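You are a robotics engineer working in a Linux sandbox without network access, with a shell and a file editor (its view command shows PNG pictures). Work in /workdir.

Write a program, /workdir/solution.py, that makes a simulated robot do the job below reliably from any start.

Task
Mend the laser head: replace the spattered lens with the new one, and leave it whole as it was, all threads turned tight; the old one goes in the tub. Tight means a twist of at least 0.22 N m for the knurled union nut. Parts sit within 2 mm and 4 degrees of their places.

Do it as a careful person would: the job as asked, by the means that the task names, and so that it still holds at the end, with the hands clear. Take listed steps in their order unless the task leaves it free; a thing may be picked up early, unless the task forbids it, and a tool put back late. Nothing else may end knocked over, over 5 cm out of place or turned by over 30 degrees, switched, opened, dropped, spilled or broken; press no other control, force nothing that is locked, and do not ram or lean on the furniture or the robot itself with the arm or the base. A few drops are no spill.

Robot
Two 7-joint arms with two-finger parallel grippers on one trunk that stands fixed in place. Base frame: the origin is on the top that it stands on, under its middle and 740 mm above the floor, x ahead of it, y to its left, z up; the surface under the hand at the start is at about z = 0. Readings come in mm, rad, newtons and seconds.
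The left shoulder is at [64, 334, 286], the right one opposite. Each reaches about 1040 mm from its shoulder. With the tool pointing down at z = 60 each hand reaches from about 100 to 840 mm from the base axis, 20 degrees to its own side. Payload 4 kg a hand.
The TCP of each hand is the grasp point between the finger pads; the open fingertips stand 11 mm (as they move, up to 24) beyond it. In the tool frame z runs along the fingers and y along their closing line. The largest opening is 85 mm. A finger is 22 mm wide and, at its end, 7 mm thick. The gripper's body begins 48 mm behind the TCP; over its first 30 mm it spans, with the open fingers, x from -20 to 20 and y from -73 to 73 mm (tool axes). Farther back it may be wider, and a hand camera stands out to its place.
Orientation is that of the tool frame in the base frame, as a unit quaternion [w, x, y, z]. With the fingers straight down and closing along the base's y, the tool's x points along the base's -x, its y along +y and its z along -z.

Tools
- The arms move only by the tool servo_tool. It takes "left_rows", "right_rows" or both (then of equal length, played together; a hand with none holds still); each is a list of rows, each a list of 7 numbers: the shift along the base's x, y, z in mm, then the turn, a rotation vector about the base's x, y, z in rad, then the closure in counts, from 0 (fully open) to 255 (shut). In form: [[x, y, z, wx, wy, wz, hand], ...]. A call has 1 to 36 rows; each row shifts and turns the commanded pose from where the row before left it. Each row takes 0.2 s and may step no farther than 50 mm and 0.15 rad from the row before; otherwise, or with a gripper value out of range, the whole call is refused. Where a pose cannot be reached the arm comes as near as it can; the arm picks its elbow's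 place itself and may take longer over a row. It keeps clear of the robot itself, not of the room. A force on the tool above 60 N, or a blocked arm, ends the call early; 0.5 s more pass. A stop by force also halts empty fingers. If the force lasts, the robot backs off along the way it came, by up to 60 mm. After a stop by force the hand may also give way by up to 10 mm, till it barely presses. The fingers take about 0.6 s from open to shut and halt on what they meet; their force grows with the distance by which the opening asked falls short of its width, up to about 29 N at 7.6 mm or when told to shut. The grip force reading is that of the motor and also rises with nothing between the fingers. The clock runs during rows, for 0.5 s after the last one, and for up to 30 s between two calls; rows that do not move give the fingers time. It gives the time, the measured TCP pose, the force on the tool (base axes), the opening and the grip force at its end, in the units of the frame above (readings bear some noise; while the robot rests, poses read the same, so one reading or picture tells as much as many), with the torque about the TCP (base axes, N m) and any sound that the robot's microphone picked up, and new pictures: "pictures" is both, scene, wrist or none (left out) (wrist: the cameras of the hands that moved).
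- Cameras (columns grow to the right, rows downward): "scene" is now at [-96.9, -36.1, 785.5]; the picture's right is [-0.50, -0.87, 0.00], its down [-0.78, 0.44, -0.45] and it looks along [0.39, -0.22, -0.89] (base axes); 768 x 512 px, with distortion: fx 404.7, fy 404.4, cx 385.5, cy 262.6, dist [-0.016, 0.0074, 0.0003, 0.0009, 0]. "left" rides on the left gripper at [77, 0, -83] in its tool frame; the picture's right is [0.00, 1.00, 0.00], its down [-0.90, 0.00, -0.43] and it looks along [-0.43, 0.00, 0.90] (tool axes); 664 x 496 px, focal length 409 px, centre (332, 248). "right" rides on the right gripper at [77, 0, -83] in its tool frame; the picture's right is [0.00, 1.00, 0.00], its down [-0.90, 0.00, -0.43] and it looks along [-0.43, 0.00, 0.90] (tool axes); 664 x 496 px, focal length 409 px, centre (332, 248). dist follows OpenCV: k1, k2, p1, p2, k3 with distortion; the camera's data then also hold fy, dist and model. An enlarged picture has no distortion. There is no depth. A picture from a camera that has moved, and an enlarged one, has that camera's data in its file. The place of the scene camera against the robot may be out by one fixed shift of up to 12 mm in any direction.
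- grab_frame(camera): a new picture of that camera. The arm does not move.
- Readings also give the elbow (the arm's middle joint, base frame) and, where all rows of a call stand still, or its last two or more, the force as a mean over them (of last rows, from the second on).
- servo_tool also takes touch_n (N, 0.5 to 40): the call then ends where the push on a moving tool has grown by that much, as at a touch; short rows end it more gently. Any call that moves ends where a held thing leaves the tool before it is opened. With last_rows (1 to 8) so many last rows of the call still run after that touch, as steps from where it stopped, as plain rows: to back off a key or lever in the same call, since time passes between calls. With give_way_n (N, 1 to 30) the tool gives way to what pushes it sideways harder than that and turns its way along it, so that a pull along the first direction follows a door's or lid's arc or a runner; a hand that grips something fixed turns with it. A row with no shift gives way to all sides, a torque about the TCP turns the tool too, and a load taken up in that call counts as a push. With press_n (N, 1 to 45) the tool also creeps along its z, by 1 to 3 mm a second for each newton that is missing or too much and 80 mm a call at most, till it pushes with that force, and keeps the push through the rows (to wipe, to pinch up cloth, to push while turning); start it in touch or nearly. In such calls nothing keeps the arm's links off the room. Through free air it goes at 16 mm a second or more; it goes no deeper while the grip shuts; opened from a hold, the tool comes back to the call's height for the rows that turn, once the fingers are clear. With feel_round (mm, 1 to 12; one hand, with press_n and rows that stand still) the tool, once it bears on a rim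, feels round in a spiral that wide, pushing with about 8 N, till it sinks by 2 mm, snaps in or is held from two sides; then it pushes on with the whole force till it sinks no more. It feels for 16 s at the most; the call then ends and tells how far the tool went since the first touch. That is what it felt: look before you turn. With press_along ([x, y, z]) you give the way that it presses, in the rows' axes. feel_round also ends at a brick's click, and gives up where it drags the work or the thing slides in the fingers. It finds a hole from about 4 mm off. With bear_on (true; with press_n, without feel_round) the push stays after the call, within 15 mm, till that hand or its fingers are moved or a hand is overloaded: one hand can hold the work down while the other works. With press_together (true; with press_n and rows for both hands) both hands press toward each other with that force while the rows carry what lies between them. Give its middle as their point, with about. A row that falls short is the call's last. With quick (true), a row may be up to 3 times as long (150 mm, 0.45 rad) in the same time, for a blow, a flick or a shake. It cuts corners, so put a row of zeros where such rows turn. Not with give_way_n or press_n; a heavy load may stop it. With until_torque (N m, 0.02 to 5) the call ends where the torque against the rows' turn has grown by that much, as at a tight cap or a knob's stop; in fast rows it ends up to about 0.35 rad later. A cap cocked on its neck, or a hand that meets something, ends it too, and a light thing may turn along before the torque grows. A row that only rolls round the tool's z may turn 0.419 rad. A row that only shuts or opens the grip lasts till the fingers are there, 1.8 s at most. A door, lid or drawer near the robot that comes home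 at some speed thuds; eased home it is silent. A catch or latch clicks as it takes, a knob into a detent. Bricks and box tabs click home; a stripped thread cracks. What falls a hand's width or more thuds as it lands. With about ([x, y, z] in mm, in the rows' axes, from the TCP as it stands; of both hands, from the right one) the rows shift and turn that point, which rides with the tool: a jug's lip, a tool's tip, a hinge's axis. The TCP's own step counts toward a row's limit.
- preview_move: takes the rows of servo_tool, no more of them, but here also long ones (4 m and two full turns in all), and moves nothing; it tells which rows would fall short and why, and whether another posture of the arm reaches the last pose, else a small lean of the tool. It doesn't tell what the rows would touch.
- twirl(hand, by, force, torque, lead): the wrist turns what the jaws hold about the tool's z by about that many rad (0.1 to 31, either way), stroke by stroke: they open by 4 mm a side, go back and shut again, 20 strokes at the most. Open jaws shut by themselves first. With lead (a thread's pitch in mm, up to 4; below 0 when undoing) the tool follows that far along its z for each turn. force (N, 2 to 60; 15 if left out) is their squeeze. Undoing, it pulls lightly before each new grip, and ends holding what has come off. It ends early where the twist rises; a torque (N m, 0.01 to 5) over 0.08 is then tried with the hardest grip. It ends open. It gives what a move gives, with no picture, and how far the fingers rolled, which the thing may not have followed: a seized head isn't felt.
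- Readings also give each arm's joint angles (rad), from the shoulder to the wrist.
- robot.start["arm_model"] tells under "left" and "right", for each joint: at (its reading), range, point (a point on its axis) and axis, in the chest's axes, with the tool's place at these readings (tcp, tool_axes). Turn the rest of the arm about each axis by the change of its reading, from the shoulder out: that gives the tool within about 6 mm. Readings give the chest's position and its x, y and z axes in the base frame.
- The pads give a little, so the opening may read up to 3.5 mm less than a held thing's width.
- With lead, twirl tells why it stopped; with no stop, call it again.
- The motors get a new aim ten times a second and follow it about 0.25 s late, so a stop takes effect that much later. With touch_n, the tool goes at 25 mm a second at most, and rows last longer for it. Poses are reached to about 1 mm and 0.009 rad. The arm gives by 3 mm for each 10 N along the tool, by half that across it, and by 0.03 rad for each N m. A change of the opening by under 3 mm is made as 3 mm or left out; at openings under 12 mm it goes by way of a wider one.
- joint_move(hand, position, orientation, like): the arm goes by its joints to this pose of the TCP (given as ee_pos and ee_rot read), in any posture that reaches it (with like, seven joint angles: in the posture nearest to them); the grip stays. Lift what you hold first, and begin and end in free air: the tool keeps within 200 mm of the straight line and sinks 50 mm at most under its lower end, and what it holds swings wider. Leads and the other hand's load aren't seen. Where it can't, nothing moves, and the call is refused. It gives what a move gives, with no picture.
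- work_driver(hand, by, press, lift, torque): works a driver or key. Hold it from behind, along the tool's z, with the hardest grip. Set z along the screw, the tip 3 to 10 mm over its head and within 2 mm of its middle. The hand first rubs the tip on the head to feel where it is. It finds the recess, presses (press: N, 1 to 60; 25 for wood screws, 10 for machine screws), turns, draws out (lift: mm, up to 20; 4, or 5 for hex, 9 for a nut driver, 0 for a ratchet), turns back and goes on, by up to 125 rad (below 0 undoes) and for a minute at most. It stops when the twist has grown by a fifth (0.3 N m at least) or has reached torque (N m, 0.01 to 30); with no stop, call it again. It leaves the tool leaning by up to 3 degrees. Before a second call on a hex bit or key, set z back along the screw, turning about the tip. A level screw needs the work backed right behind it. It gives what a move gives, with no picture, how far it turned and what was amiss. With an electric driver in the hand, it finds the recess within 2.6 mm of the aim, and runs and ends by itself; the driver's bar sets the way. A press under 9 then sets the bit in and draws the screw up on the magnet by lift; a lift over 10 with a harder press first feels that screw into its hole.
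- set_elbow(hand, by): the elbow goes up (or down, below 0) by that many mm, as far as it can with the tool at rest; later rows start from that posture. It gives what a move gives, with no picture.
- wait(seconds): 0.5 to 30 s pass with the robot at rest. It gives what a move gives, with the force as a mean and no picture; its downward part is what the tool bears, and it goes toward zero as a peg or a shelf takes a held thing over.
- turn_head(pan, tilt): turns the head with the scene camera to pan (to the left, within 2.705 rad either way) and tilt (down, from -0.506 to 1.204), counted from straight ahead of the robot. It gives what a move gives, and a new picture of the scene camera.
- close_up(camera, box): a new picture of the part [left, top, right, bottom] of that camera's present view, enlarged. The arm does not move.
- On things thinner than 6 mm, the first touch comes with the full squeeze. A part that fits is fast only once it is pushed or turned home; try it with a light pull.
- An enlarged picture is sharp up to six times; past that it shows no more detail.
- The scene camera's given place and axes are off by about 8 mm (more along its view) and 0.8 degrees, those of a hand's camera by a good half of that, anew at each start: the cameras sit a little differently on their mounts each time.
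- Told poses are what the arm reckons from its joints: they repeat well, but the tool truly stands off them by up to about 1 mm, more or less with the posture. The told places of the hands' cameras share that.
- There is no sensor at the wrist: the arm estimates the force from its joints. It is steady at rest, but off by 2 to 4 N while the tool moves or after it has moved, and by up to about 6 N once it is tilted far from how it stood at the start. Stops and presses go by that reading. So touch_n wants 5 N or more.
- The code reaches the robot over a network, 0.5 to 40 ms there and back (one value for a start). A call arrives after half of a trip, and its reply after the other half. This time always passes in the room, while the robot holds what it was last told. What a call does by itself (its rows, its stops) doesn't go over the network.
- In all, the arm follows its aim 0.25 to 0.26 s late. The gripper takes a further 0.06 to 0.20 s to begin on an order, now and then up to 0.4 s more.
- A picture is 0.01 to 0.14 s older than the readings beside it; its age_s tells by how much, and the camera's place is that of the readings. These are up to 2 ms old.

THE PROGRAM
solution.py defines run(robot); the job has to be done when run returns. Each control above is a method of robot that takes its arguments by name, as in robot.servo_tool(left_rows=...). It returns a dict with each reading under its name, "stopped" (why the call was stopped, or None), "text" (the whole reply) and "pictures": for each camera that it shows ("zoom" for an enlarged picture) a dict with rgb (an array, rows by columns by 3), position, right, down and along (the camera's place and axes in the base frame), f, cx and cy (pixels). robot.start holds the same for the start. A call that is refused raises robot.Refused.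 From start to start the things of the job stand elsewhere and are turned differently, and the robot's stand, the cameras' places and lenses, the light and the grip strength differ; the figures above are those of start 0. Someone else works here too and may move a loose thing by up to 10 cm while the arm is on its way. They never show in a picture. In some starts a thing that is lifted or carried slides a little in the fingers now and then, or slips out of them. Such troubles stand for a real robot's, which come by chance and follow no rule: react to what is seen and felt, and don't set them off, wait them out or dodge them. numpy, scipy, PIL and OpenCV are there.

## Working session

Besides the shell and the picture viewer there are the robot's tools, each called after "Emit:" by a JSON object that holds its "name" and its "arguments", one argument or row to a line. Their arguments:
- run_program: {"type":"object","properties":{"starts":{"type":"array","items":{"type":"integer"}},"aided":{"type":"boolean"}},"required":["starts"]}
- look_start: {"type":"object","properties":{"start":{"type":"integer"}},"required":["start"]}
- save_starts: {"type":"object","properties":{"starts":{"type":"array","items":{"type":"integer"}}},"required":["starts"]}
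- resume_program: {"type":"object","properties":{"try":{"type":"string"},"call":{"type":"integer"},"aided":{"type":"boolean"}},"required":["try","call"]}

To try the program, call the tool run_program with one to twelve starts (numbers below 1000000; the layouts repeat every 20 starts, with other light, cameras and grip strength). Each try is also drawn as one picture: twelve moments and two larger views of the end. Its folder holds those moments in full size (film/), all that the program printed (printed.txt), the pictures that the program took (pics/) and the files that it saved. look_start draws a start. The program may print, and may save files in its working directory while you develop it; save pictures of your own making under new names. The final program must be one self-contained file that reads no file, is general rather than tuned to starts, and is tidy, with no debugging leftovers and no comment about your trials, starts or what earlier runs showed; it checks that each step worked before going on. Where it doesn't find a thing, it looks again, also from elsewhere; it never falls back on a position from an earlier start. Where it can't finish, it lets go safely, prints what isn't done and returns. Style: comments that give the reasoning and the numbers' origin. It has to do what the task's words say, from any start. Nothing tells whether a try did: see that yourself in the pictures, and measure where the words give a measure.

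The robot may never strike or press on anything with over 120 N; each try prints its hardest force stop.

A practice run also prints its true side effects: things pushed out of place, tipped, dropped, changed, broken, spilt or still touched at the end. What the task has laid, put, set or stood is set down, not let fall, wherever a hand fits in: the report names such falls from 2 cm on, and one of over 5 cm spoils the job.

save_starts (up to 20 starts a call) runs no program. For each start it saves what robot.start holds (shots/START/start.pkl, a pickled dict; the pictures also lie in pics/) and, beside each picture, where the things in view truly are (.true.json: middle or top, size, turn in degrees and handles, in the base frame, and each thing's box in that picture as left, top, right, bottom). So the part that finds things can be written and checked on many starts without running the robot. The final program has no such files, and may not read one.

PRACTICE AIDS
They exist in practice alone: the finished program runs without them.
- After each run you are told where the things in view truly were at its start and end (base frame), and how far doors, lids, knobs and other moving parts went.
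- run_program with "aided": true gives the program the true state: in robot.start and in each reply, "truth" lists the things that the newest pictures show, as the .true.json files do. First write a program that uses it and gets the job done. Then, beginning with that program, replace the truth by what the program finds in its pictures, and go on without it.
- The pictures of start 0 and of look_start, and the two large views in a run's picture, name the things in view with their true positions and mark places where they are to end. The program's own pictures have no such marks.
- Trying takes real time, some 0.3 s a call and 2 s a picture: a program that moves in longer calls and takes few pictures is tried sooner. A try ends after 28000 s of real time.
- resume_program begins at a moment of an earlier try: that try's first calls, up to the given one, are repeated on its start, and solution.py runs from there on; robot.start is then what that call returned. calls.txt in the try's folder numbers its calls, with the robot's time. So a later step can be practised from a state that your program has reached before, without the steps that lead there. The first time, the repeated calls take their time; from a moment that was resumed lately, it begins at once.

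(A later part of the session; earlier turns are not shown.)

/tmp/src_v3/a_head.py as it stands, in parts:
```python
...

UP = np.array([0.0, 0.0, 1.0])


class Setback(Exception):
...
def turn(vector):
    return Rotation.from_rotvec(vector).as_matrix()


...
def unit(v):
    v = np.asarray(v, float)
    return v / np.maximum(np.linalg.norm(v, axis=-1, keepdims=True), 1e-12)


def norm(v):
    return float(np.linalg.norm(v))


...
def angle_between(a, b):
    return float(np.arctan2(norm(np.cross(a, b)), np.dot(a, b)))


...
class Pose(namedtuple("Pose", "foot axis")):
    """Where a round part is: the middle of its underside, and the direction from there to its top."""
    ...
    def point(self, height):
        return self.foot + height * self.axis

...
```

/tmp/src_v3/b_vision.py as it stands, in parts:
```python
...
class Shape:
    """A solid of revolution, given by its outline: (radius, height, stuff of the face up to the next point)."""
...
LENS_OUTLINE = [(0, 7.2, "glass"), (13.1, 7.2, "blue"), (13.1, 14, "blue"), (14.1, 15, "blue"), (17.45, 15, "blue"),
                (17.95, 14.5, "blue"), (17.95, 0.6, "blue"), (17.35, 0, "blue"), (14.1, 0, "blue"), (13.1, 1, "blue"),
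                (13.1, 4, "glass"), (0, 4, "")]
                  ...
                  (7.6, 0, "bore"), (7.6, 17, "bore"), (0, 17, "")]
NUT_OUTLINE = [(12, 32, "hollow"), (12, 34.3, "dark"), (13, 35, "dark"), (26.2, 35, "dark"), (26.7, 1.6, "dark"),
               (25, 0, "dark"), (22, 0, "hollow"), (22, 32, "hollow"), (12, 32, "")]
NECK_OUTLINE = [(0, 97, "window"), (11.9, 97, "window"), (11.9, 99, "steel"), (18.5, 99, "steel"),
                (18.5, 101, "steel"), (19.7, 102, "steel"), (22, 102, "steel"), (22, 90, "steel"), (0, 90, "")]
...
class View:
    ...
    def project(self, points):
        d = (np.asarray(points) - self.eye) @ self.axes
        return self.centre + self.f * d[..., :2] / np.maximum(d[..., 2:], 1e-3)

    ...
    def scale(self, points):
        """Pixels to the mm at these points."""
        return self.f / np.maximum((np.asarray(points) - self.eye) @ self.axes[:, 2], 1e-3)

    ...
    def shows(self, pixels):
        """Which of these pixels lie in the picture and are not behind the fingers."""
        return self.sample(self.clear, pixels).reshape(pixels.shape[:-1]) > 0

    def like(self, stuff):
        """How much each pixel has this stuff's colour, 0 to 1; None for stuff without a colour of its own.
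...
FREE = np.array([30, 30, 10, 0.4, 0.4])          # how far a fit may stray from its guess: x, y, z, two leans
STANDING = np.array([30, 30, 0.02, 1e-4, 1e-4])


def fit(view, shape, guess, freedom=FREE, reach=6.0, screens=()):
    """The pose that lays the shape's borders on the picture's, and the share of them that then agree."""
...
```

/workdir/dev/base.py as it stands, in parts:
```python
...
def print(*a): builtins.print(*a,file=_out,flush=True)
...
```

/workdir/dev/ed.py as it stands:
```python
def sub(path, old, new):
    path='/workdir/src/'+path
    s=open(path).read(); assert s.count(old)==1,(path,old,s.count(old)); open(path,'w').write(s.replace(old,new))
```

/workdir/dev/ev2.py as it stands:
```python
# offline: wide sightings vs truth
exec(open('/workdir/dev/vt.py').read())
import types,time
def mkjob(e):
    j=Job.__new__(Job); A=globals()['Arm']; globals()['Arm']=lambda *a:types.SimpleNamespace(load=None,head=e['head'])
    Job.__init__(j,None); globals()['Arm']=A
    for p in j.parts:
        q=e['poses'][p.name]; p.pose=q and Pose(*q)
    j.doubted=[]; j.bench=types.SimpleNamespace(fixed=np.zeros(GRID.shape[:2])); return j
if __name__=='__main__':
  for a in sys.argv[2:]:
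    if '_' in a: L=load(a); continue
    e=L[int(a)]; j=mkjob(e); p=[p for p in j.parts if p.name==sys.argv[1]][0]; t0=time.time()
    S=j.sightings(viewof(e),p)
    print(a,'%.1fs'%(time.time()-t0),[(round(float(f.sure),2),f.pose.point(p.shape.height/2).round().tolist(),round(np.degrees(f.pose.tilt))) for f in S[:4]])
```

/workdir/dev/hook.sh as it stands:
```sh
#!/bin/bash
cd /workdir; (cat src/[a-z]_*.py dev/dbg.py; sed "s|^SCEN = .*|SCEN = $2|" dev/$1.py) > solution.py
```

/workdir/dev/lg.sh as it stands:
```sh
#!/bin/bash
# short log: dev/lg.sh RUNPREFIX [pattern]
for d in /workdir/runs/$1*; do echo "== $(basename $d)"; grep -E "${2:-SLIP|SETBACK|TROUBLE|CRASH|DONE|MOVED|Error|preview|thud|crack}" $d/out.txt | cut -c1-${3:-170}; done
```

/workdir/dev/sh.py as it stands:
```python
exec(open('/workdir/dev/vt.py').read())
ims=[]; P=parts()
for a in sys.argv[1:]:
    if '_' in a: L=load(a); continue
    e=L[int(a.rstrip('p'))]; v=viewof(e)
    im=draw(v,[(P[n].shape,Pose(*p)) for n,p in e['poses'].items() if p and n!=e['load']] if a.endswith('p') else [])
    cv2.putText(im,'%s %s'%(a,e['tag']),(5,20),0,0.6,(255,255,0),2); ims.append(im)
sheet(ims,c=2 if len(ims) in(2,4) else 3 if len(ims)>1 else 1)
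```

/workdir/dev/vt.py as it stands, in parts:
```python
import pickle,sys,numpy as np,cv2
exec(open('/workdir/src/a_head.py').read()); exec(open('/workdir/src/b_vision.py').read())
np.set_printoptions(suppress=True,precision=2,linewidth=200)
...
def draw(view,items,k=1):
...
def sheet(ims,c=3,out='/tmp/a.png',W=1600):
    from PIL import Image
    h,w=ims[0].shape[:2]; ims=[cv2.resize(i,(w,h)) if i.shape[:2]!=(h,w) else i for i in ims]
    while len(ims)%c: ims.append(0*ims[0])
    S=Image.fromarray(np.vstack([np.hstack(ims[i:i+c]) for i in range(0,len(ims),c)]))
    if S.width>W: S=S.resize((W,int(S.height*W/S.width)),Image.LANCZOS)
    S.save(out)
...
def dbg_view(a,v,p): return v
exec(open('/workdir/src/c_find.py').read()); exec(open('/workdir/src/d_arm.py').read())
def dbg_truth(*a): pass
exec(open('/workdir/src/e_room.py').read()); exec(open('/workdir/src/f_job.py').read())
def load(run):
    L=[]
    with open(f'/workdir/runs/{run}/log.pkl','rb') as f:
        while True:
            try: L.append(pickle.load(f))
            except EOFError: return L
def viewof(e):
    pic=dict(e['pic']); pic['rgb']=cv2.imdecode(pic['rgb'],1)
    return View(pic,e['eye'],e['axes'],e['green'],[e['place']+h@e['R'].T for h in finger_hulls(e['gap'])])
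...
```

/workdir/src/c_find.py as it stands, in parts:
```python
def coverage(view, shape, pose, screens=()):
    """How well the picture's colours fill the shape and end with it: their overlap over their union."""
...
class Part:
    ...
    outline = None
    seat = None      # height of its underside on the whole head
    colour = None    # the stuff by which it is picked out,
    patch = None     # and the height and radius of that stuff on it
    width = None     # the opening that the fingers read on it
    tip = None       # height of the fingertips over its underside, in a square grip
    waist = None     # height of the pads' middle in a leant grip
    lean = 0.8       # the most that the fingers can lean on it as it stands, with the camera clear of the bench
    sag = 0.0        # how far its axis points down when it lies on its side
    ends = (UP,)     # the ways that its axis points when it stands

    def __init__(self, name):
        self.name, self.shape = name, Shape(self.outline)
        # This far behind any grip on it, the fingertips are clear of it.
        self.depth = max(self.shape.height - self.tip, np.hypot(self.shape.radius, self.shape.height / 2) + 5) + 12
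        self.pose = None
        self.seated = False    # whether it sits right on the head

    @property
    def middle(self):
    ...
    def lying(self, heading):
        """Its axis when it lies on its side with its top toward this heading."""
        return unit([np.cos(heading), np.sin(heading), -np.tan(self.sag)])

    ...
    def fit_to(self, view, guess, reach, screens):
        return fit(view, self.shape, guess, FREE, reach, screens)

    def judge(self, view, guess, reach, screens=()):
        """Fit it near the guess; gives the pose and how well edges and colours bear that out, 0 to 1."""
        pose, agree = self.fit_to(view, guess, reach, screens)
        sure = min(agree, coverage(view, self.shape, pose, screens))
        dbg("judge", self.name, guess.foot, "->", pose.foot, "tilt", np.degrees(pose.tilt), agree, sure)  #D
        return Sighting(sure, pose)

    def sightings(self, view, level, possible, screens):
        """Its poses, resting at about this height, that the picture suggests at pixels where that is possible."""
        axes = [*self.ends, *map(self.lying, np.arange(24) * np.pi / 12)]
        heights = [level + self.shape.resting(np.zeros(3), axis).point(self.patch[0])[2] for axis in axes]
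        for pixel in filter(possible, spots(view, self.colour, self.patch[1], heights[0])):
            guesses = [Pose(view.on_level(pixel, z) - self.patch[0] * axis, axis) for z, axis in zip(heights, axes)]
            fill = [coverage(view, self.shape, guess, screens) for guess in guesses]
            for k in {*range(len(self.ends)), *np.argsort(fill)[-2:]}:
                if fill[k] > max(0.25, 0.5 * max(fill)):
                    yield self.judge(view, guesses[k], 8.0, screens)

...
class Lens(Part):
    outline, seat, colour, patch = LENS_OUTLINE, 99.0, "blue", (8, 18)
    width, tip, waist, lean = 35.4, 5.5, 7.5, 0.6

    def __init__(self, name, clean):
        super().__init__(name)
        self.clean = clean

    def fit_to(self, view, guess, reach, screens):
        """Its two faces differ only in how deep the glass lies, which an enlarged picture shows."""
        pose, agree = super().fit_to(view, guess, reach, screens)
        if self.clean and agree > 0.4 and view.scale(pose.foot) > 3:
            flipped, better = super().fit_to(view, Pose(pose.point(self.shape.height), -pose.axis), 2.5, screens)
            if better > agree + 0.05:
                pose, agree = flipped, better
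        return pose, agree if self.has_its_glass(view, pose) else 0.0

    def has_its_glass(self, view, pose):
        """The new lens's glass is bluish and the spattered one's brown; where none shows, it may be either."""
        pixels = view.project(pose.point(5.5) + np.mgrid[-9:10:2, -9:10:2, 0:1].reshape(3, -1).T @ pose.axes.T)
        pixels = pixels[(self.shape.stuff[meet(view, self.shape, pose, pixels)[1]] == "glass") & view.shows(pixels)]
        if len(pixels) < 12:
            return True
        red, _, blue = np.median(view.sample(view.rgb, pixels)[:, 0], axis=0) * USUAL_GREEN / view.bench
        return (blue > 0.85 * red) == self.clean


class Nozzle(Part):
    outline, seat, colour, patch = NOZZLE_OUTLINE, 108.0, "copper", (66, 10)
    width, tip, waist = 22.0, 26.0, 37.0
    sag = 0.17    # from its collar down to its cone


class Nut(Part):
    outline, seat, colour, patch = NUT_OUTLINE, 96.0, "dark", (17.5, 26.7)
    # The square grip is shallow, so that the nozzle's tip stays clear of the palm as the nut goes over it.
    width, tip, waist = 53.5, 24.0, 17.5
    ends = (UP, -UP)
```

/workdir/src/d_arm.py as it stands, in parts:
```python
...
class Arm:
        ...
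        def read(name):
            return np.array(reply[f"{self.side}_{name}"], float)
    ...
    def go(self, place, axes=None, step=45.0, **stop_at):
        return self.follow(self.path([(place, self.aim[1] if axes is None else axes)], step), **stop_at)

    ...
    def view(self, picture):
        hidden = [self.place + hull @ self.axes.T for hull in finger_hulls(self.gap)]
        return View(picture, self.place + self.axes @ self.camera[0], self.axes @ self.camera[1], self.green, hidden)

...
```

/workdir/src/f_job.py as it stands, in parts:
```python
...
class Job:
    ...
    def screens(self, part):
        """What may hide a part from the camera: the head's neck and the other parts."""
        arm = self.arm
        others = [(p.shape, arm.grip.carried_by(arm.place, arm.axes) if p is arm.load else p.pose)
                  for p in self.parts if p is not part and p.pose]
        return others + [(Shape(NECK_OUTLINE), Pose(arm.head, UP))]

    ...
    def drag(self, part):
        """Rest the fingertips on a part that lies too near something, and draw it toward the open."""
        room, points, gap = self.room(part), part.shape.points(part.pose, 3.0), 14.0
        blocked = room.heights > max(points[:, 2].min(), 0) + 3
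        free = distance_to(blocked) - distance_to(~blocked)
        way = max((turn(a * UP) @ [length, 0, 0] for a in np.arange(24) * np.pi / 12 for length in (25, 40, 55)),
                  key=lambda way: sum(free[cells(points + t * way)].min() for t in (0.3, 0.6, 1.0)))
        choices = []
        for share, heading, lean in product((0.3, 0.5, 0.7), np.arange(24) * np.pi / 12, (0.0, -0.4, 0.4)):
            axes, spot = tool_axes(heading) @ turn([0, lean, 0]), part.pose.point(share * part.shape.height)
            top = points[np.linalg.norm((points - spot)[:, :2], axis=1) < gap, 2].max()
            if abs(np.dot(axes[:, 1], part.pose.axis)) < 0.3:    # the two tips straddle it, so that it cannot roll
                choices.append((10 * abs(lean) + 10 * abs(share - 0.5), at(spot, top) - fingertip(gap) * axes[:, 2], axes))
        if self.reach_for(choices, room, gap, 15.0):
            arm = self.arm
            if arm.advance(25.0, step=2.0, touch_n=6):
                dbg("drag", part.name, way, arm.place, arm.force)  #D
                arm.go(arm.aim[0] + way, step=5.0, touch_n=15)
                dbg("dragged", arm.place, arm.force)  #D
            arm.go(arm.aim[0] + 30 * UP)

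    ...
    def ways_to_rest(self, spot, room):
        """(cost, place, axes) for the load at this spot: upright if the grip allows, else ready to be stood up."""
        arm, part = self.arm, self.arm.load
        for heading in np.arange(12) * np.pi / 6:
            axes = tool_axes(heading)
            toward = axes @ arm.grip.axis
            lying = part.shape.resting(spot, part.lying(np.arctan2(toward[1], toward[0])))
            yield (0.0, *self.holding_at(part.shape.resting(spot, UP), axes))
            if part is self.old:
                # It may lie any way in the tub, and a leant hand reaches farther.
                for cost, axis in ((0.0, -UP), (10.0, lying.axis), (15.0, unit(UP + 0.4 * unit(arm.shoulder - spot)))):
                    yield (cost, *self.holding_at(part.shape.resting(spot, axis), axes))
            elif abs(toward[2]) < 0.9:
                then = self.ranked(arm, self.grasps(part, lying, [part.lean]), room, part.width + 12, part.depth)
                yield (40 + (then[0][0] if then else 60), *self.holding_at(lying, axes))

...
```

View /tmp/a.png

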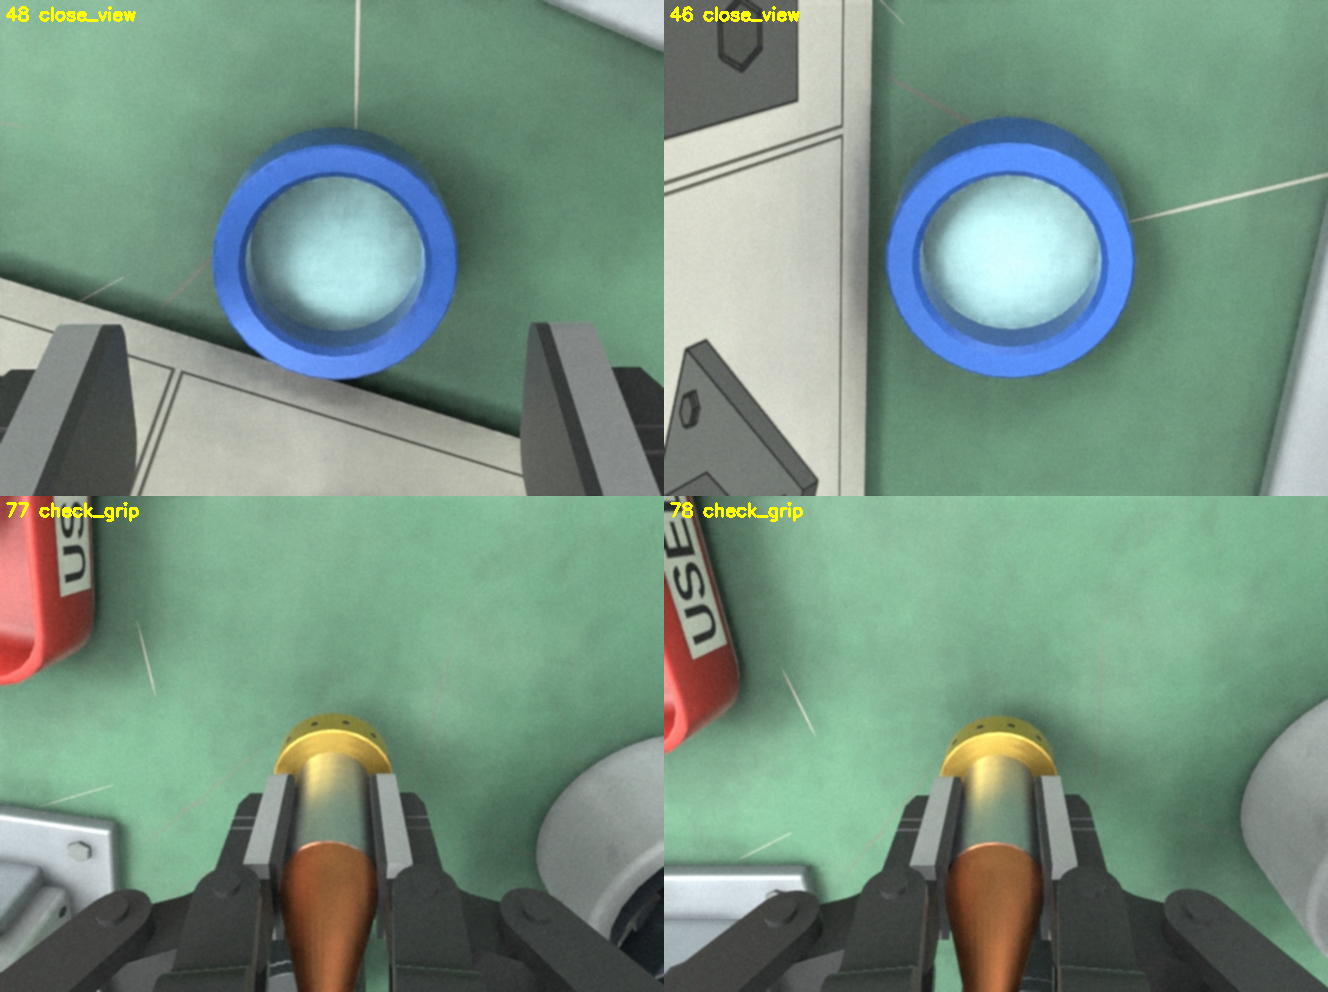

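```bash
cd /workdir; cat > dev/e10.py <<'E'
exec(open('/workdir/dev/ev2.py').read().split("if __name__")[0])
import glob
LEVEL=np.array([30,30,10,1e-4,1e-4]); out=[]
for d in sorted(glob.glob('runs/02[1345]*')+glob.glob('runs/019*')):
    run=d.split('/')[1]; row=[]
    for i,e in enumerate(load(run)):
        t=[t for t in e['truth'] if t['name']=='new lens']
        if e['tag']!='close_view' or not t or e['load']: continue
        t=t[0]; c=np.array(t['centre']); v=viewof(e)
        if c[2]>50 or norm(v.project(c)-[332,248])>110 or v.scale(c)<3 or 5<t['tilt']<175: continue
        sh=Shape(LENS_OUTLINE)
        a=[fit(v,sh,Pose(c-7.5*s*UP,s*UP),LEVEL,2.5)[1] for s in (1,-1)]
        row.append('%s%.2f/%.2f'%('F' if t['tilt']>90 else '',*a))
    print(run,*row)
E
time python3 dev/e10.py
```

```text
019_start10
019_start11
019_start12
019_start13
019_start14
019_start15
019_start16
019_start4
019_start6
019_start7
019_start8
019_start9
021_start13 0.80/0.74 0.88/0.76 0.88/0.73
021_start14 0.92/0.51
021_start17 0.92/0.78
021_start18 0.92/0.81
021_start19 0.82/0.78 0.94/0.83 0.89/0.79
021_start4 0.88/0.80 0.73/0.64 0.94/0.80
023_start0 0.91/0.78
023_start3 0.72/0.64 0.77/0.67 0.83/0.00
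023_start6 0.90/0.78
023_start9
024_start0 0.90/0.00
024_start3 0.85/0.76
025_start3 0.85/0.00 0.68/0.46 0.79/0.76 0.66/0.56 0.68/0.63 0.82/0.00 0.70/0.64 0.88/0.90 0.95/0.83 0.88/0.60
real	0m9.873s
user	0m9.498s
sys	0m0.431s
```

```bash
cd /workdir; python3 dev/sh.py 025_start3 86 87 88 89 90 84; grep -E "ROUGH union" runs/025_start3/out.txt | head -8 | cut -c1-130
```

```text
 856.7 #392 ROUGH union nut c [423.06  53.    26.77] tilt 87.69 sure 0.45 ERR [ 44.1 -86.   -4.2] true tilt 131
 913.4 #421 ROUGH union nut c [378.72 139.56  25.35] tilt 81.47 sure 0.47 ERR [-0.3  0.6 -5.7] true tilt 131
 962.8 #442 ROUGH union nut c [384.65 139.81  16.55] tilt 9.7 sure 0.64 ERR [  5.7   0.8 -14.4] true tilt 131
1008.2 #463 ROUGH union nut c [271.9  130.57  24.13] tilt 95.41 sure 0.21 ERR [-107.1   -8.4   -6.9] true tilt 131
1013.6 #467 ROUGH union nut c [-68.69 241.44  15.02] tilt 26.34 sure 0.12 ERR [-447.7  102.4  -16. ] true tilt 131
1019.4 #471 ROUGH union nut none
1024.6 #475 ROUGH union nut c [235.52 108.32 126.24] tilt 86.42 sure 0.29 ERR [-143.5  -30.7   95.2] true tilt 131
1034.0 #479 ROUGH union nut c [270.05 145.67  33.07] tilt 92.84 sure 0.36 ERR [-108.9    6.7    2.1] true tilt 131
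```

View /tmp/a.png

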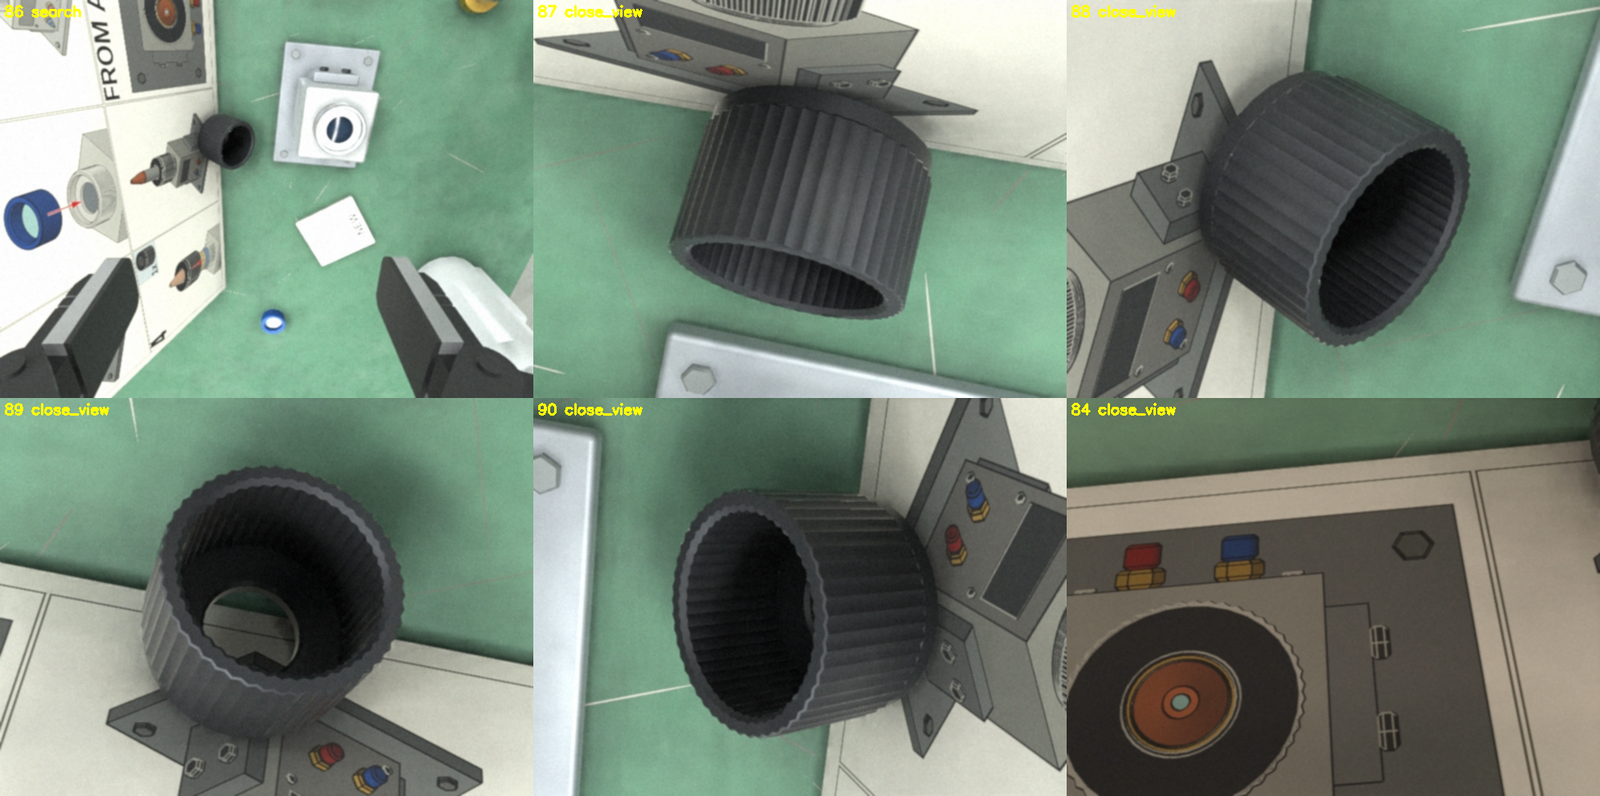

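```bash
cd /workdir; python3 - <<'E'
exec(open('/workdir/dev/ed.py').read())
sub('c_find.py', """        axes = [*self.ends, *map(self.lying, np.arange(24) * np.pi / 12)]
""", """        axes = [*self.ends, *(self.lying(k * np.pi / 12) for k in range(24)),
                *(turn(k * np.pi / 6 * UP) @ [np.sin(tilt), 0, np.cos(tilt)] for tilt in self.propped for k in range(12))]
""")
sub('c_find.py', """            for k in {*range(len(self.ends)), *np.argsort(fill)[-2:]}:
""", """            tried = 10 if view.scale(guesses[0].foot) > 2.5 else 2    # only a near view tells the ways of lying apart
            for k in {*range(len(self.ends)), *np.argsort(fill)[-tried:]}:
""")
sub('c_find.py', """    ends = (UP,)     # the ways that its axis points when it stands
""", """    ends = (UP,)     # the ways that its axis points when it stands,
    propped = ()     # and its tilts when it leans on something
""")
sub('c_find.py', """    width, tip, waist, lean = 35.4, 5.5, 7.5, 0.6
""", """    width, tip, waist, lean = 35.4, 5.5, 7.5, 0.6
    propped = (0.8,)
""")
sub('c_find.py', """    sag = 0.17    # from its collar down to its cone
""", """    sag = 0.17    # from its collar down to its cone
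    propped = (1.1,)
""")
sub('c_find.py', """    ends = (UP, -UP)
""", """    ends, propped = (UP, -UP), (0.8, 2.3)
""")
sub('c_find.py', """        \"\"\"Its two faces differ only in how deep the glass lies, which an enlarged picture shows.\"\"\"
        pose, agree = super().fit_to(view, guess, reach, screens)
        if self.clean and agree > 0.4 and view.scale(pose.foot) > 3:
            flipped, better = super().fit_to(view, Pose(pose.point(self.shape.height), -pose.axis), 2.5, screens)
            if better > agree + 0.05:
                pose, agree = flipped, better
""", """        \"\"\"Its two faces differ only in how deep the glass lies, which shows from near by when it lies flat.\"\"\"
        pose, agree = super().fit_to(view, guess, reach, screens)
        middle, way = pose.point(self.waist), np.sign(pose.axis[2]) * UP
        if self.clean and agree > 0.4 and view.scale(middle) > 3 and middle[2] < 18 and abs(pose.axis[2]) > 0.95:
            (_, same), (flipped, better) = (fit(view, self.shape, Pose(middle - self.waist * axis, axis), LEVEL, 2.5,
                                                screens) for axis in (way, -way))
            if better > max(same + 0.05, agree - 0.1):
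                pose, agree = flipped, better
""")
sub('b_vision.py', """STANDING = np.array([30, 30, 0.02, 1e-4, 1e-4])
""", """LEVEL = np.array([30, 30, 10, 1e-4, 1e-4])
STANDING = np.array([30, 30, 0.02, 1e-4, 1e-4])
""")
sub('f_job.py', """arm.go(arm.aim[0] + way, step=5.0, touch_n=15)
""", """arm.go(arm.aim[0] + way, step=4.0, press_n=6)
""")
E
python3 dev/ev2.py "union nut" 025_start3 86 87 88 89 90 84 83
```

```text
86 8.9s [(0.5, [378.0, 138.0, 32.0], 47), (0.46, [383.0, 136.0, 38.0], 44), (0.41, [379.0, 135.0, 41.0], 11), (0.4, [419.0, 316.0, 34.0], 89)]
87 5.3s [(0.34, [388.0, 140.0, 32.0], 90), (0.25, [386.0, 143.0, 28.0], 44), (0.25, [389.0, 139.0, 28.0], 49), (0.23, [391.0, 143.0, 29.0], 44)]
88 2.8s [(0.52, [380.0, 137.0, 34.0], 46), (0.39, [382.0, 141.0, 29.0], 48), (0.36, [381.0, 139.0, 34.0], 47), (0.41, [382.0, 140.0, 31.0], 134)]
89 2.7s [(0.4, [381.0, 142.0, 30.0], 50), (0.4, [377.0, 140.0, 28.0], 45), (0.36, [377.0, 141.0, 29.0], 48), (0.36, [378.0, 141.0, 27.0], 45)]
90 2.8s [(0.51, [379.0, 139.0, 32.0], 49), (0.41, [380.0, 140.0, 26.0], 47), (0.37, [379.0, 137.0, 34.0], 45), (0.34, [380.0, 138.0, 29.0], 50)]
84 2.8s [(0.27, [432.0, 55.0, 32.0], 49), (0.26, [431.0, 55.0, 28.0], 52), (0.25, [432.0, 57.0, 35.0], 48), (0.25, [432.0, 56.0, 32.0], 49)]
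83 2.8s [(0.29, [432.0, 57.0, 33.0], 47), (0.26, [436.0, 60.0, 29.0], 47), (0.26, [432.0, 58.0, 31.0], 47), (0.24, [436.0, 58.0, 31.0], 47)]
```

```bash
cd /workdir; cat > dev/e11.py <<'E'
exec(open('/workdir/dev/ev2.py').read().split("if __name__")[0])
L=load('025_start3'); nut=Nut('n'); ims=[]
v=viewof(L[90]); S=mkjob(L[90]); p=[p for p in S.parts if p.name=='union nut'][0]
f=S.sightings(v,p)[0].pose; g=Pose(f.point(35),-f.axis)
for i in (87,88,89,90):
    v=viewof(L[i]); pose,ag=fit(v,nut.shape,g,FREE,6.0); print(i,ag,coverage(v,nut.shape,pose),pose.point(17.5),np.degrees(pose.tilt))
    ims.append(draw(v,[(nut.shape,pose)]))
    if i in(88,89): ims.append((np.dstack([v.like('dark'),v.like('hollow'),v.like('bench')])*255).astype(np.uint8))
sheet(ims,3,W=1800)
E
python3 dev/e11.py
```

```text
87 0.6126482213438735 0.8172098638251226 [380.   139.26  33.51] 131.53123028760677
88 0.6150793650793651 0.8335759076551137 [378.89 138.09  33.2 ] 132.04716845699662
89 0.6798418972332015 0.6177803776119667 [377.93 138.93  32.33] 134.73642792191743
90 0.7018348623853211 0.7695649822981245 [378.29 139.35  31.52] 133.17928870830096
```

View /tmp/a.png

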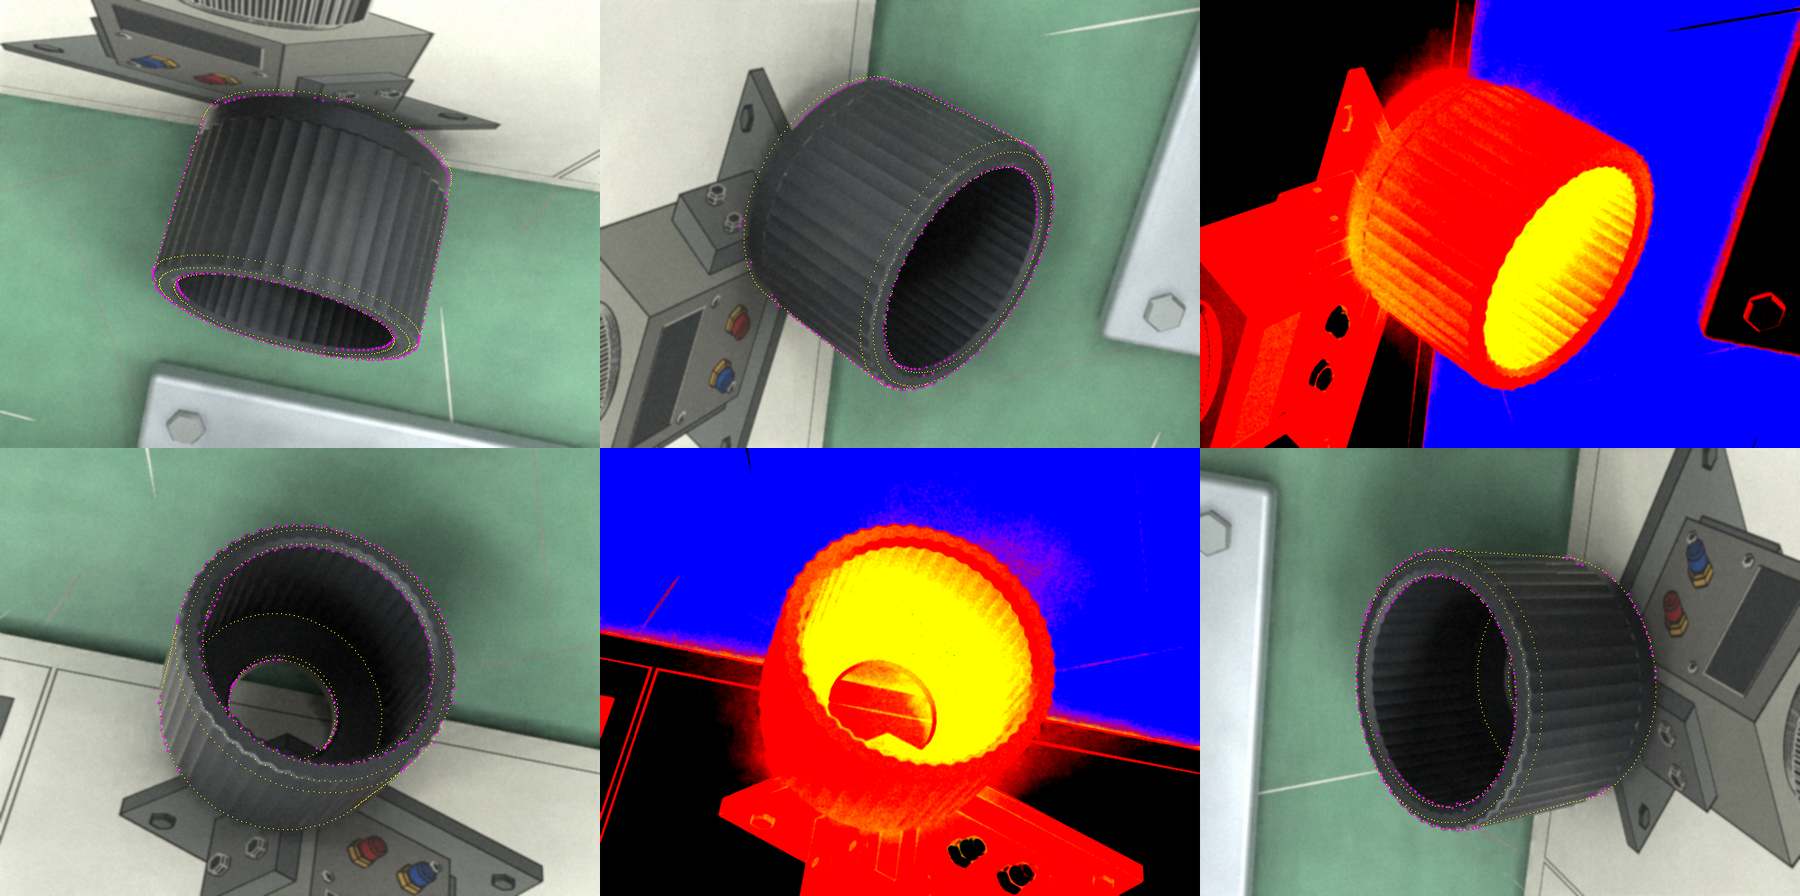

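```bash
cd /workdir; cat > dev/e12.py <<'E'
exec(open('/workdir/dev/ev2.py').read().split("if __name__")[0])
import glob
D=[]
for d in sorted(glob.glob('runs/021*')+glob.glob('runs/023_start[06]')):
    run=d.split('/')[1]; n=0
    for i,e in enumerate(load(run)):
        t=[t for t in e['truth'] if t['name']=='knurled union nut']; q=e['poses']['union nut']
        if e['tag']!='close_view' or not t or e['load'] or not q or e['side']!='left': continue
        t=t[0]; c=np.array(t['centre'],float); v=viewof(e)
        if norm(v.project(c)-[332,248])>110 or norm(Pose(*q).point(17.5)-c)>9: continue
        kind='up' if t['tilt']<3 else 'down' if t['tilt']>177 else 'lie' if 85<t['tilt']<95 else None
        if not kind: continue
        if kind=='up': c[2]=17.5 if c[2]<30 else 113.5 if c[2]<116 else 119.5; kind+='head'*bool(c[2]>50)
        ax=UP if kind[0]=='u' else -UP if kind=='down' else q[1]
        if sum(k==kind for k,*_ in D)<14: D.append((kind,v,Pose(c-17.5*ax,ax),mkjob(e)))
def outl(rt,zk,rk,ri,rm,rh=13): return [(rh-1,32,"hollow"),(rh-1,34.3,"dark"),(rh,35,"dark"),(rt-.5,35,"dark"),(rt,34.5,'dark'),(rt,zk,'dark'),(rk,zk-.5,"dark"),(rk,.8,"dark"),(rm,0,"dark"),(ri,0,"hollow"),(ri,32,"hollow"),(rh-1,32,"")]
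for name,o in [('old',NUT_OUTLINE)]+[(a,outl(*a)) for a in [(25.3,30,26.7,22.5,25.8),(25.8,30,26.7,22.5,25.8),(26.2,30,26.7,22.5,25.8),(25.8,30,26.7,23,25.8),(25.8,30,26.9,22,25.8)]]:
    sh=Shape(o); R={}
    for kind,v,g,j in D:
        p,a=fit([v][0],sh,g,FREE,4.0,j.screens(j.nut)); err=p.point(17.5)-g.point(17.5); ray=unit(g.foot-v.eye)
        R.setdefault(kind,[]).append([a,err[2],np.degrees(angle_between(p.axis,g.axis))])
    print(name,{k:np.mean(x,0).round(2).tolist() for k,x in R.items()})
E
time python3 dev/e12.py
```

```text
old {'up': [0.85, -0.38, 0.64], 'uphead': [0.94, 0.22, 0.68], 'down': [0.44, 2.75, 1.06], 'lie': [0.79, 0.53, 1.46]}
(25.3, 30, 26.7, 22.5, 25.8) {'up': [0.77, 2.39, 0.97], 'uphead': [0.96, 2.26, 0.53], 'down': [0.46, 2.28, 1.27], 'lie': [0.83, 0.92, 1.86]}
(25.8, 30, 26.7, 22.5, 25.8) {'up': [0.88, 1.21, 0.78], 'uphead': [0.96, 1.54, 0.58], 'down': [0.46, 2.28, 1.27], 'lie': [0.87, 0.76, 1.61]}
(26.2, 30, 26.7, 22.5, 25.8) {'up': [0.89, 0.07, 0.82], 'uphead': [0.97, 0.56, 0.75], 'down': [0.55, 2.57, 1.5], 'lie': [0.87, 0.43, 1.16]}
(25.8, 30, 26.7, 23, 25.8) {'up': [0.88, 1.14, 0.57], 'uphead': [0.96, 1.54, 0.58], 'down': [0.47, 2.15, 1.34], 'lie': [0.88, 0.75, 1.49]}
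(25.8, 30, 26.9, 22, 25.8) {'up': [0.88, 0.79, 1.17], 'uphead': [0.97, 0.9, 0.24], 'down': [0.57, 2.09, 1.26], 'lie': [0.88, 0.26, 1.96]}
real	0m56.746s
user	0m56.408s
sys	0m0.512s
```

```bash
cd /workdir; python3 - <<'E'
exec(open('/workdir/dev/ed.py').read())
sub('b_vision.py', """NUT_OUTLINE = [(12, 32, "hollow"), (12, 34.3, "dark"), (13, 35, "dark"), (26.2, 35, "dark"), (26.7, 1.6, "dark"),
               (25, 0, "dark"), (22, 0, "hollow"), (22, 32, "hollow"), (12, 32, "")]
""", """NUT_OUTLINE = [(12, 32, "hollow"), (12, 34.3, "dark"), (13, 35, "dark"), (25.7, 35, "dark"), (26.2, 34.5, "dark"),
               (26.2, 30, "dark"), (26.7, 29.5, "dark"), (26.7, 0.8, "dark"), (25.8, 0, "dark"), (22.5, 0, "hollow"),
               (22.5, 32, "hollow"), (12, 32, "")]
""")
sub('c_find.py', """        axes = [*self.ends, *(self.lying(k * np.pi / 12) for k in range(24)),
                *(turn(k * np.pi / 6 * UP) @ [np.sin(tilt), 0, np.cos(tilt)] for tilt in self.propped for k in range(12))]
""", """        propped = [np.sin(self.propped), 0, np.cos(self.propped)]
        axes = [UP, *map(self.lying, AROUND), *(turn(heading * UP) @ propped for heading in AROUND[::2])]
""")
sub('c_find.py', """            tried = 10 if view.scale(guesses[0].foot) > 2.5 else 2    # only a near view tells the ways of lying apart
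            for k in {*range(len(self.ends)), *np.argsort(fill)[-tried:]}:
                if fill[k] > max(0.25, 0.5 * max(fill)):
                    yield self.judge(view, guesses[k], 8.0, screens)
""", """            tried = 8 if view.scale(guesses[0].foot) > 2.5 else 2    # only a near view tells the ways of lying apart
            for k in {0, *np.argsort(fill)[-tried:]}:
                if fill[k] > max(0.25, 0.5 * max(fill)):
                    found = self.judge(view, guesses[k], 8.0, screens)
                    yield found
                    if self.reversible and found.sure > 0.2:
                        yield self.judge(view, Pose(found.pose.point(self.shape.height), -found.pose.axis), 4.0, screens)
""")
sub('c_find.py', """    sag = 0.0        # how far its axis points down when it lies on its side
    ends = (UP,)     # the ways that its axis points when it stands,
    propped = ()     # and its tilts when it leans on something
""", """    sag = 0.0        # how far its axis points down when it lies on its side
    propped = 0.8    # its tilt, roughly, when it leans on something
    reversible = False    # whether its outline is the same end for end
""")
sub('c_find.py', """    propped = (0.8,)
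""", "")
sub('c_find.py', """    propped = (1.1,)
""", """    propped = 1.1
""")
sub('c_find.py', """    ends, propped = (UP, -UP), (0.8, 2.3)
""", """    reversible = True
""")
sub('a_head.py', """UP = np.array([0.0, 0.0, 1.0])
""", """UP = np.array([0.0, 0.0, 1.0])
AROUND = np.radians(np.arange(0, 360, 15))    # the headings that a search tries
""")
import re
s=open('/workdir/src/f_job.py').read()
s=s.replace("np.arange(24) * np.pi / 12","AROUND").replace("np.arange(12) * np.pi / 6","AROUND[::2]")
open('/workdir/src/f_job.py','w').write(s)
E
grep -n AROUND src/f_job.py; python3 dev/ev2.py "union nut" 025_start3 86 87 88 89 90 84 023_start0 63 64
```

```text
51:        ring = 100 * np.array([[np.cos(a), np.sin(a), 0] for a in AROUND])
382:        for heading in np.arctan2(pose.axis[1], pose.axis[0]) + AROUND:
409:        way = max((turn(a * UP) @ [length, 0, 0] for a in AROUND for length in (25, 40, 55)),
412:        for share, heading, lean in product((0.3, 0.5, 0.7), AROUND, (0.0, -0.4, 0.4)):
509:        for heading in AROUND[::2]:
86 10.5s [(0.71, [378.0, 139.0, 30.0], 45), (0.77, [378.0, 139.0, 31.0], 132), (0.43, [379.0, 135.0, 42.0], 12), (0.4, [383.0, 134.0, 47.0], 28)]
87 7.5s [(0.31, [388.0, 144.0, 37.0], 45), (0.34, [418.0, 156.0, 26.0], 90), (0.28, [385.0, 143.0, 27.0], 45), (0.27, [386.0, 143.0, 28.0], 42)]
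88 4.3s [(0.69, [379.0, 139.0, 31.0], 132), (0.57, [378.0, 138.0, 33.0], 50), (0.41, [383.0, 139.0, 31.0], 38), (0.39, [382.0, 141.0, 29.0], 47)]
89 4.0s [(0.42, [378.0, 141.0, 27.0], 44), (0.42, [377.0, 141.0, 31.0], 52), (0.36, [378.0, 139.0, 26.0], 48), (0.35, [378.0, 139.0, 32.0], 41)]
90 4.2s [(0.67, [379.0, 139.0, 31.0], 132), (0.55, [378.0, 140.0, 32.0], 50), (0.44, [380.0, 141.0, 29.0], 46), (0.39, [379.0, 139.0, 29.0], 44)]
84 3.8s [(0.29, [432.0, 55.0, 34.0], 48), (0.28, [431.0, 54.0, 28.0], 50), (0.26, [433.0, 56.0, 30.0], 49), (0.26, [433.0, 57.0, 32.0], 49)]
63 5.0s [(0.63, [116.0, -245.0, 19.0], 1), (0.61, [117.0, -243.0, 27.0], 179), (0.36, [117.0, -244.0, 25.0], 86), (0.31, [117.0, -244.0, 22.0], 85)]
64 4.1s [(0.41, [114.0, -245.0, 30.0], 54), (0.34, [119.0, -249.0, 29.0], 50), (0.33, [113.0, -248.0, 30.0], 46), (0.31, [116.0, -250.0, 26.0], 47)]
```

```bash
cd /workdir; python3 - <<'E'
exec(open('/workdir/dev/ed.py').read())
sub('c_find.py', "axes = [UP, *map(self.lying, AROUND),", "axes = [*self.ends, *map(self.lying, AROUND),")
sub('c_find.py', "for k in {0, *np.argsort(fill)[-tried:]}:", "for k in {*range(len(self.ends)), *np.argsort(fill)[-tried:]}:")
sub('c_find.py', "if self.reversible and found.sure > 0.2:", "if len(self.ends) > 1 and found.sure > 0.25:    # its outline is the same end for end")
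sub('c_find.py', "    reversible = False    # whether its outline is the same end for end\n", "    ends = (UP,)     # the ways that its axis points when it stands\n")
sub('c_find.py', "    reversible = True\n", "    ends = (UP, -UP)\n")
E
python3 dev/ev2.py "union nut" 025_start3 88 023_start0 63 64;  dev/hook.sh x7 "('024_start3',176,2,['new lens','union nut','nozzle','new lens'],(35,70),0.1)"
```

```text
88 4.2s [(0.69, [379.0, 139.0, 31.0], 132), (0.57, [378.0, 138.0, 33.0], 50), (0.41, [383.0, 139.0, 31.0], 38), (0.39, [382.0, 141.0, 29.0], 47)]
63 6.3s [(0.63, [116.0, -245.0, 20.0], 1), (0.63, [116.0, -245.0, 19.0], 1), (0.63, [117.0, -244.0, 24.0], 179), (0.61, [117.0, -243.0, 27.0], 179)]
64 4.1s [(0.48, [116.0, -245.0, 19.0], 2), (0.41, [114.0, -245.0, 30.0], 54), (0.34, [119.0, -249.0, 29.0], 50), (0.33, [113.0, -248.0, 30.0], 46)]
```

Emit:
{"name": "resume_program", "arguments": {
  "try": "024_start3",
  "call": 176,
  "aided": true
}}

```text
start 3: the program ran to its end; ended at 617 s after 198 calls; force stops 0; side effects: cover glass on the floor; picture: runs/026_start3/film.png
truly, at the start (base frame, mm): new lens middle [198.0, 261.0, 14.0], turned -21.0 degrees; welding nozzle middle [275.0, 100.0, 150.0], turned -90.0 degrees; knurled union nut middle [275.0, 100.0, 114.0], turned -90.0 degrees; used tub top [275.0, -85.0, 4.0], turned -90.0 degrees; laser head leaflet middle [486.0, 160.0, 133.0], turned -86.0 degrees; optics pad middle [232.0, 258.0, 3.0], turned -55.0 degrees; tub middle [275.0, -85.0, 16.0], turned -90.0 degrees
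truly, at the end (base frame, mm): welding nozzle middle [144.0, -19.0, 42.0], turned -135.0 degrees; knurled union nut middle [135.0, 94.0, 18.0], turned -69.0 degrees; spattered lens middle [275.0, -85.0, 12.0], turned -75.0 degrees; used tub top [275.0, -85.0, 4.0], turned -90.0 degrees
Not done: the new lens is not in its place on the head; the nozzle is not in its place on the head; the union nut is not in its place on the head; the union nut is not tight.
```

```bash
cd /workdir; dev/lg.sh 026 'ROUND|SLIP|SETBACK|TROUBLE|CRASH|MOVED|INSPECT|drag|set down|hook' 150
```

```text
== 026_start3
 333.9 #14 ROUND got new lens 333.9
 338.9 #19 MOVED new lens [341. 523.  18.] [ 483.  845. -196.] 90 hand [271.2 143.5 153.2]
 341.4 #20 MOVED new lens [ 483.  845. -196.] [ 850. 1766. -722.] 90 hand [271.5 144.1 173.2]
 341.4 #22 MOVED new lens [ 851. 1769. -722.] [ 855. 1778. -722.] 90 hand [271.5 144.1 173.2]
 341.4 #22 ROUND dropped new lens at [ -3.31  45.33 125.  ] -> [ 576.16 1669.06 -722.  ] 90
 341.4 #23 MOVED new lens [ 855. 1778. -722.] [ 876. 1823. -722.] 90 hand [271.5 144.1 173.2]
 346.5 #24 MOVED new lens [ 876. 1823. -722.] [1352. 2852. -722.] 90 hand [271.5 144.1 173.2]
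 347.6 #25 MOVED new lens [1352. 2852. -722.] [1407. 2968. -722.] 90 hand [279.7 660.  429.9]
 347.6 #26 MOVED new lens [1407. 2968. -722.] [1415. 2986. -722.] 90 hand [279.8 659.7 429.8]
 351.3 #27 MOVED new lens [1415. 2986. -722.] [1456. 3070. -722.] 90 hand [279.8 659.7 429.8]
 520.7 #138 INSPECT new lens none
 611.2 #196 TROUBLE the new lens was not found
```

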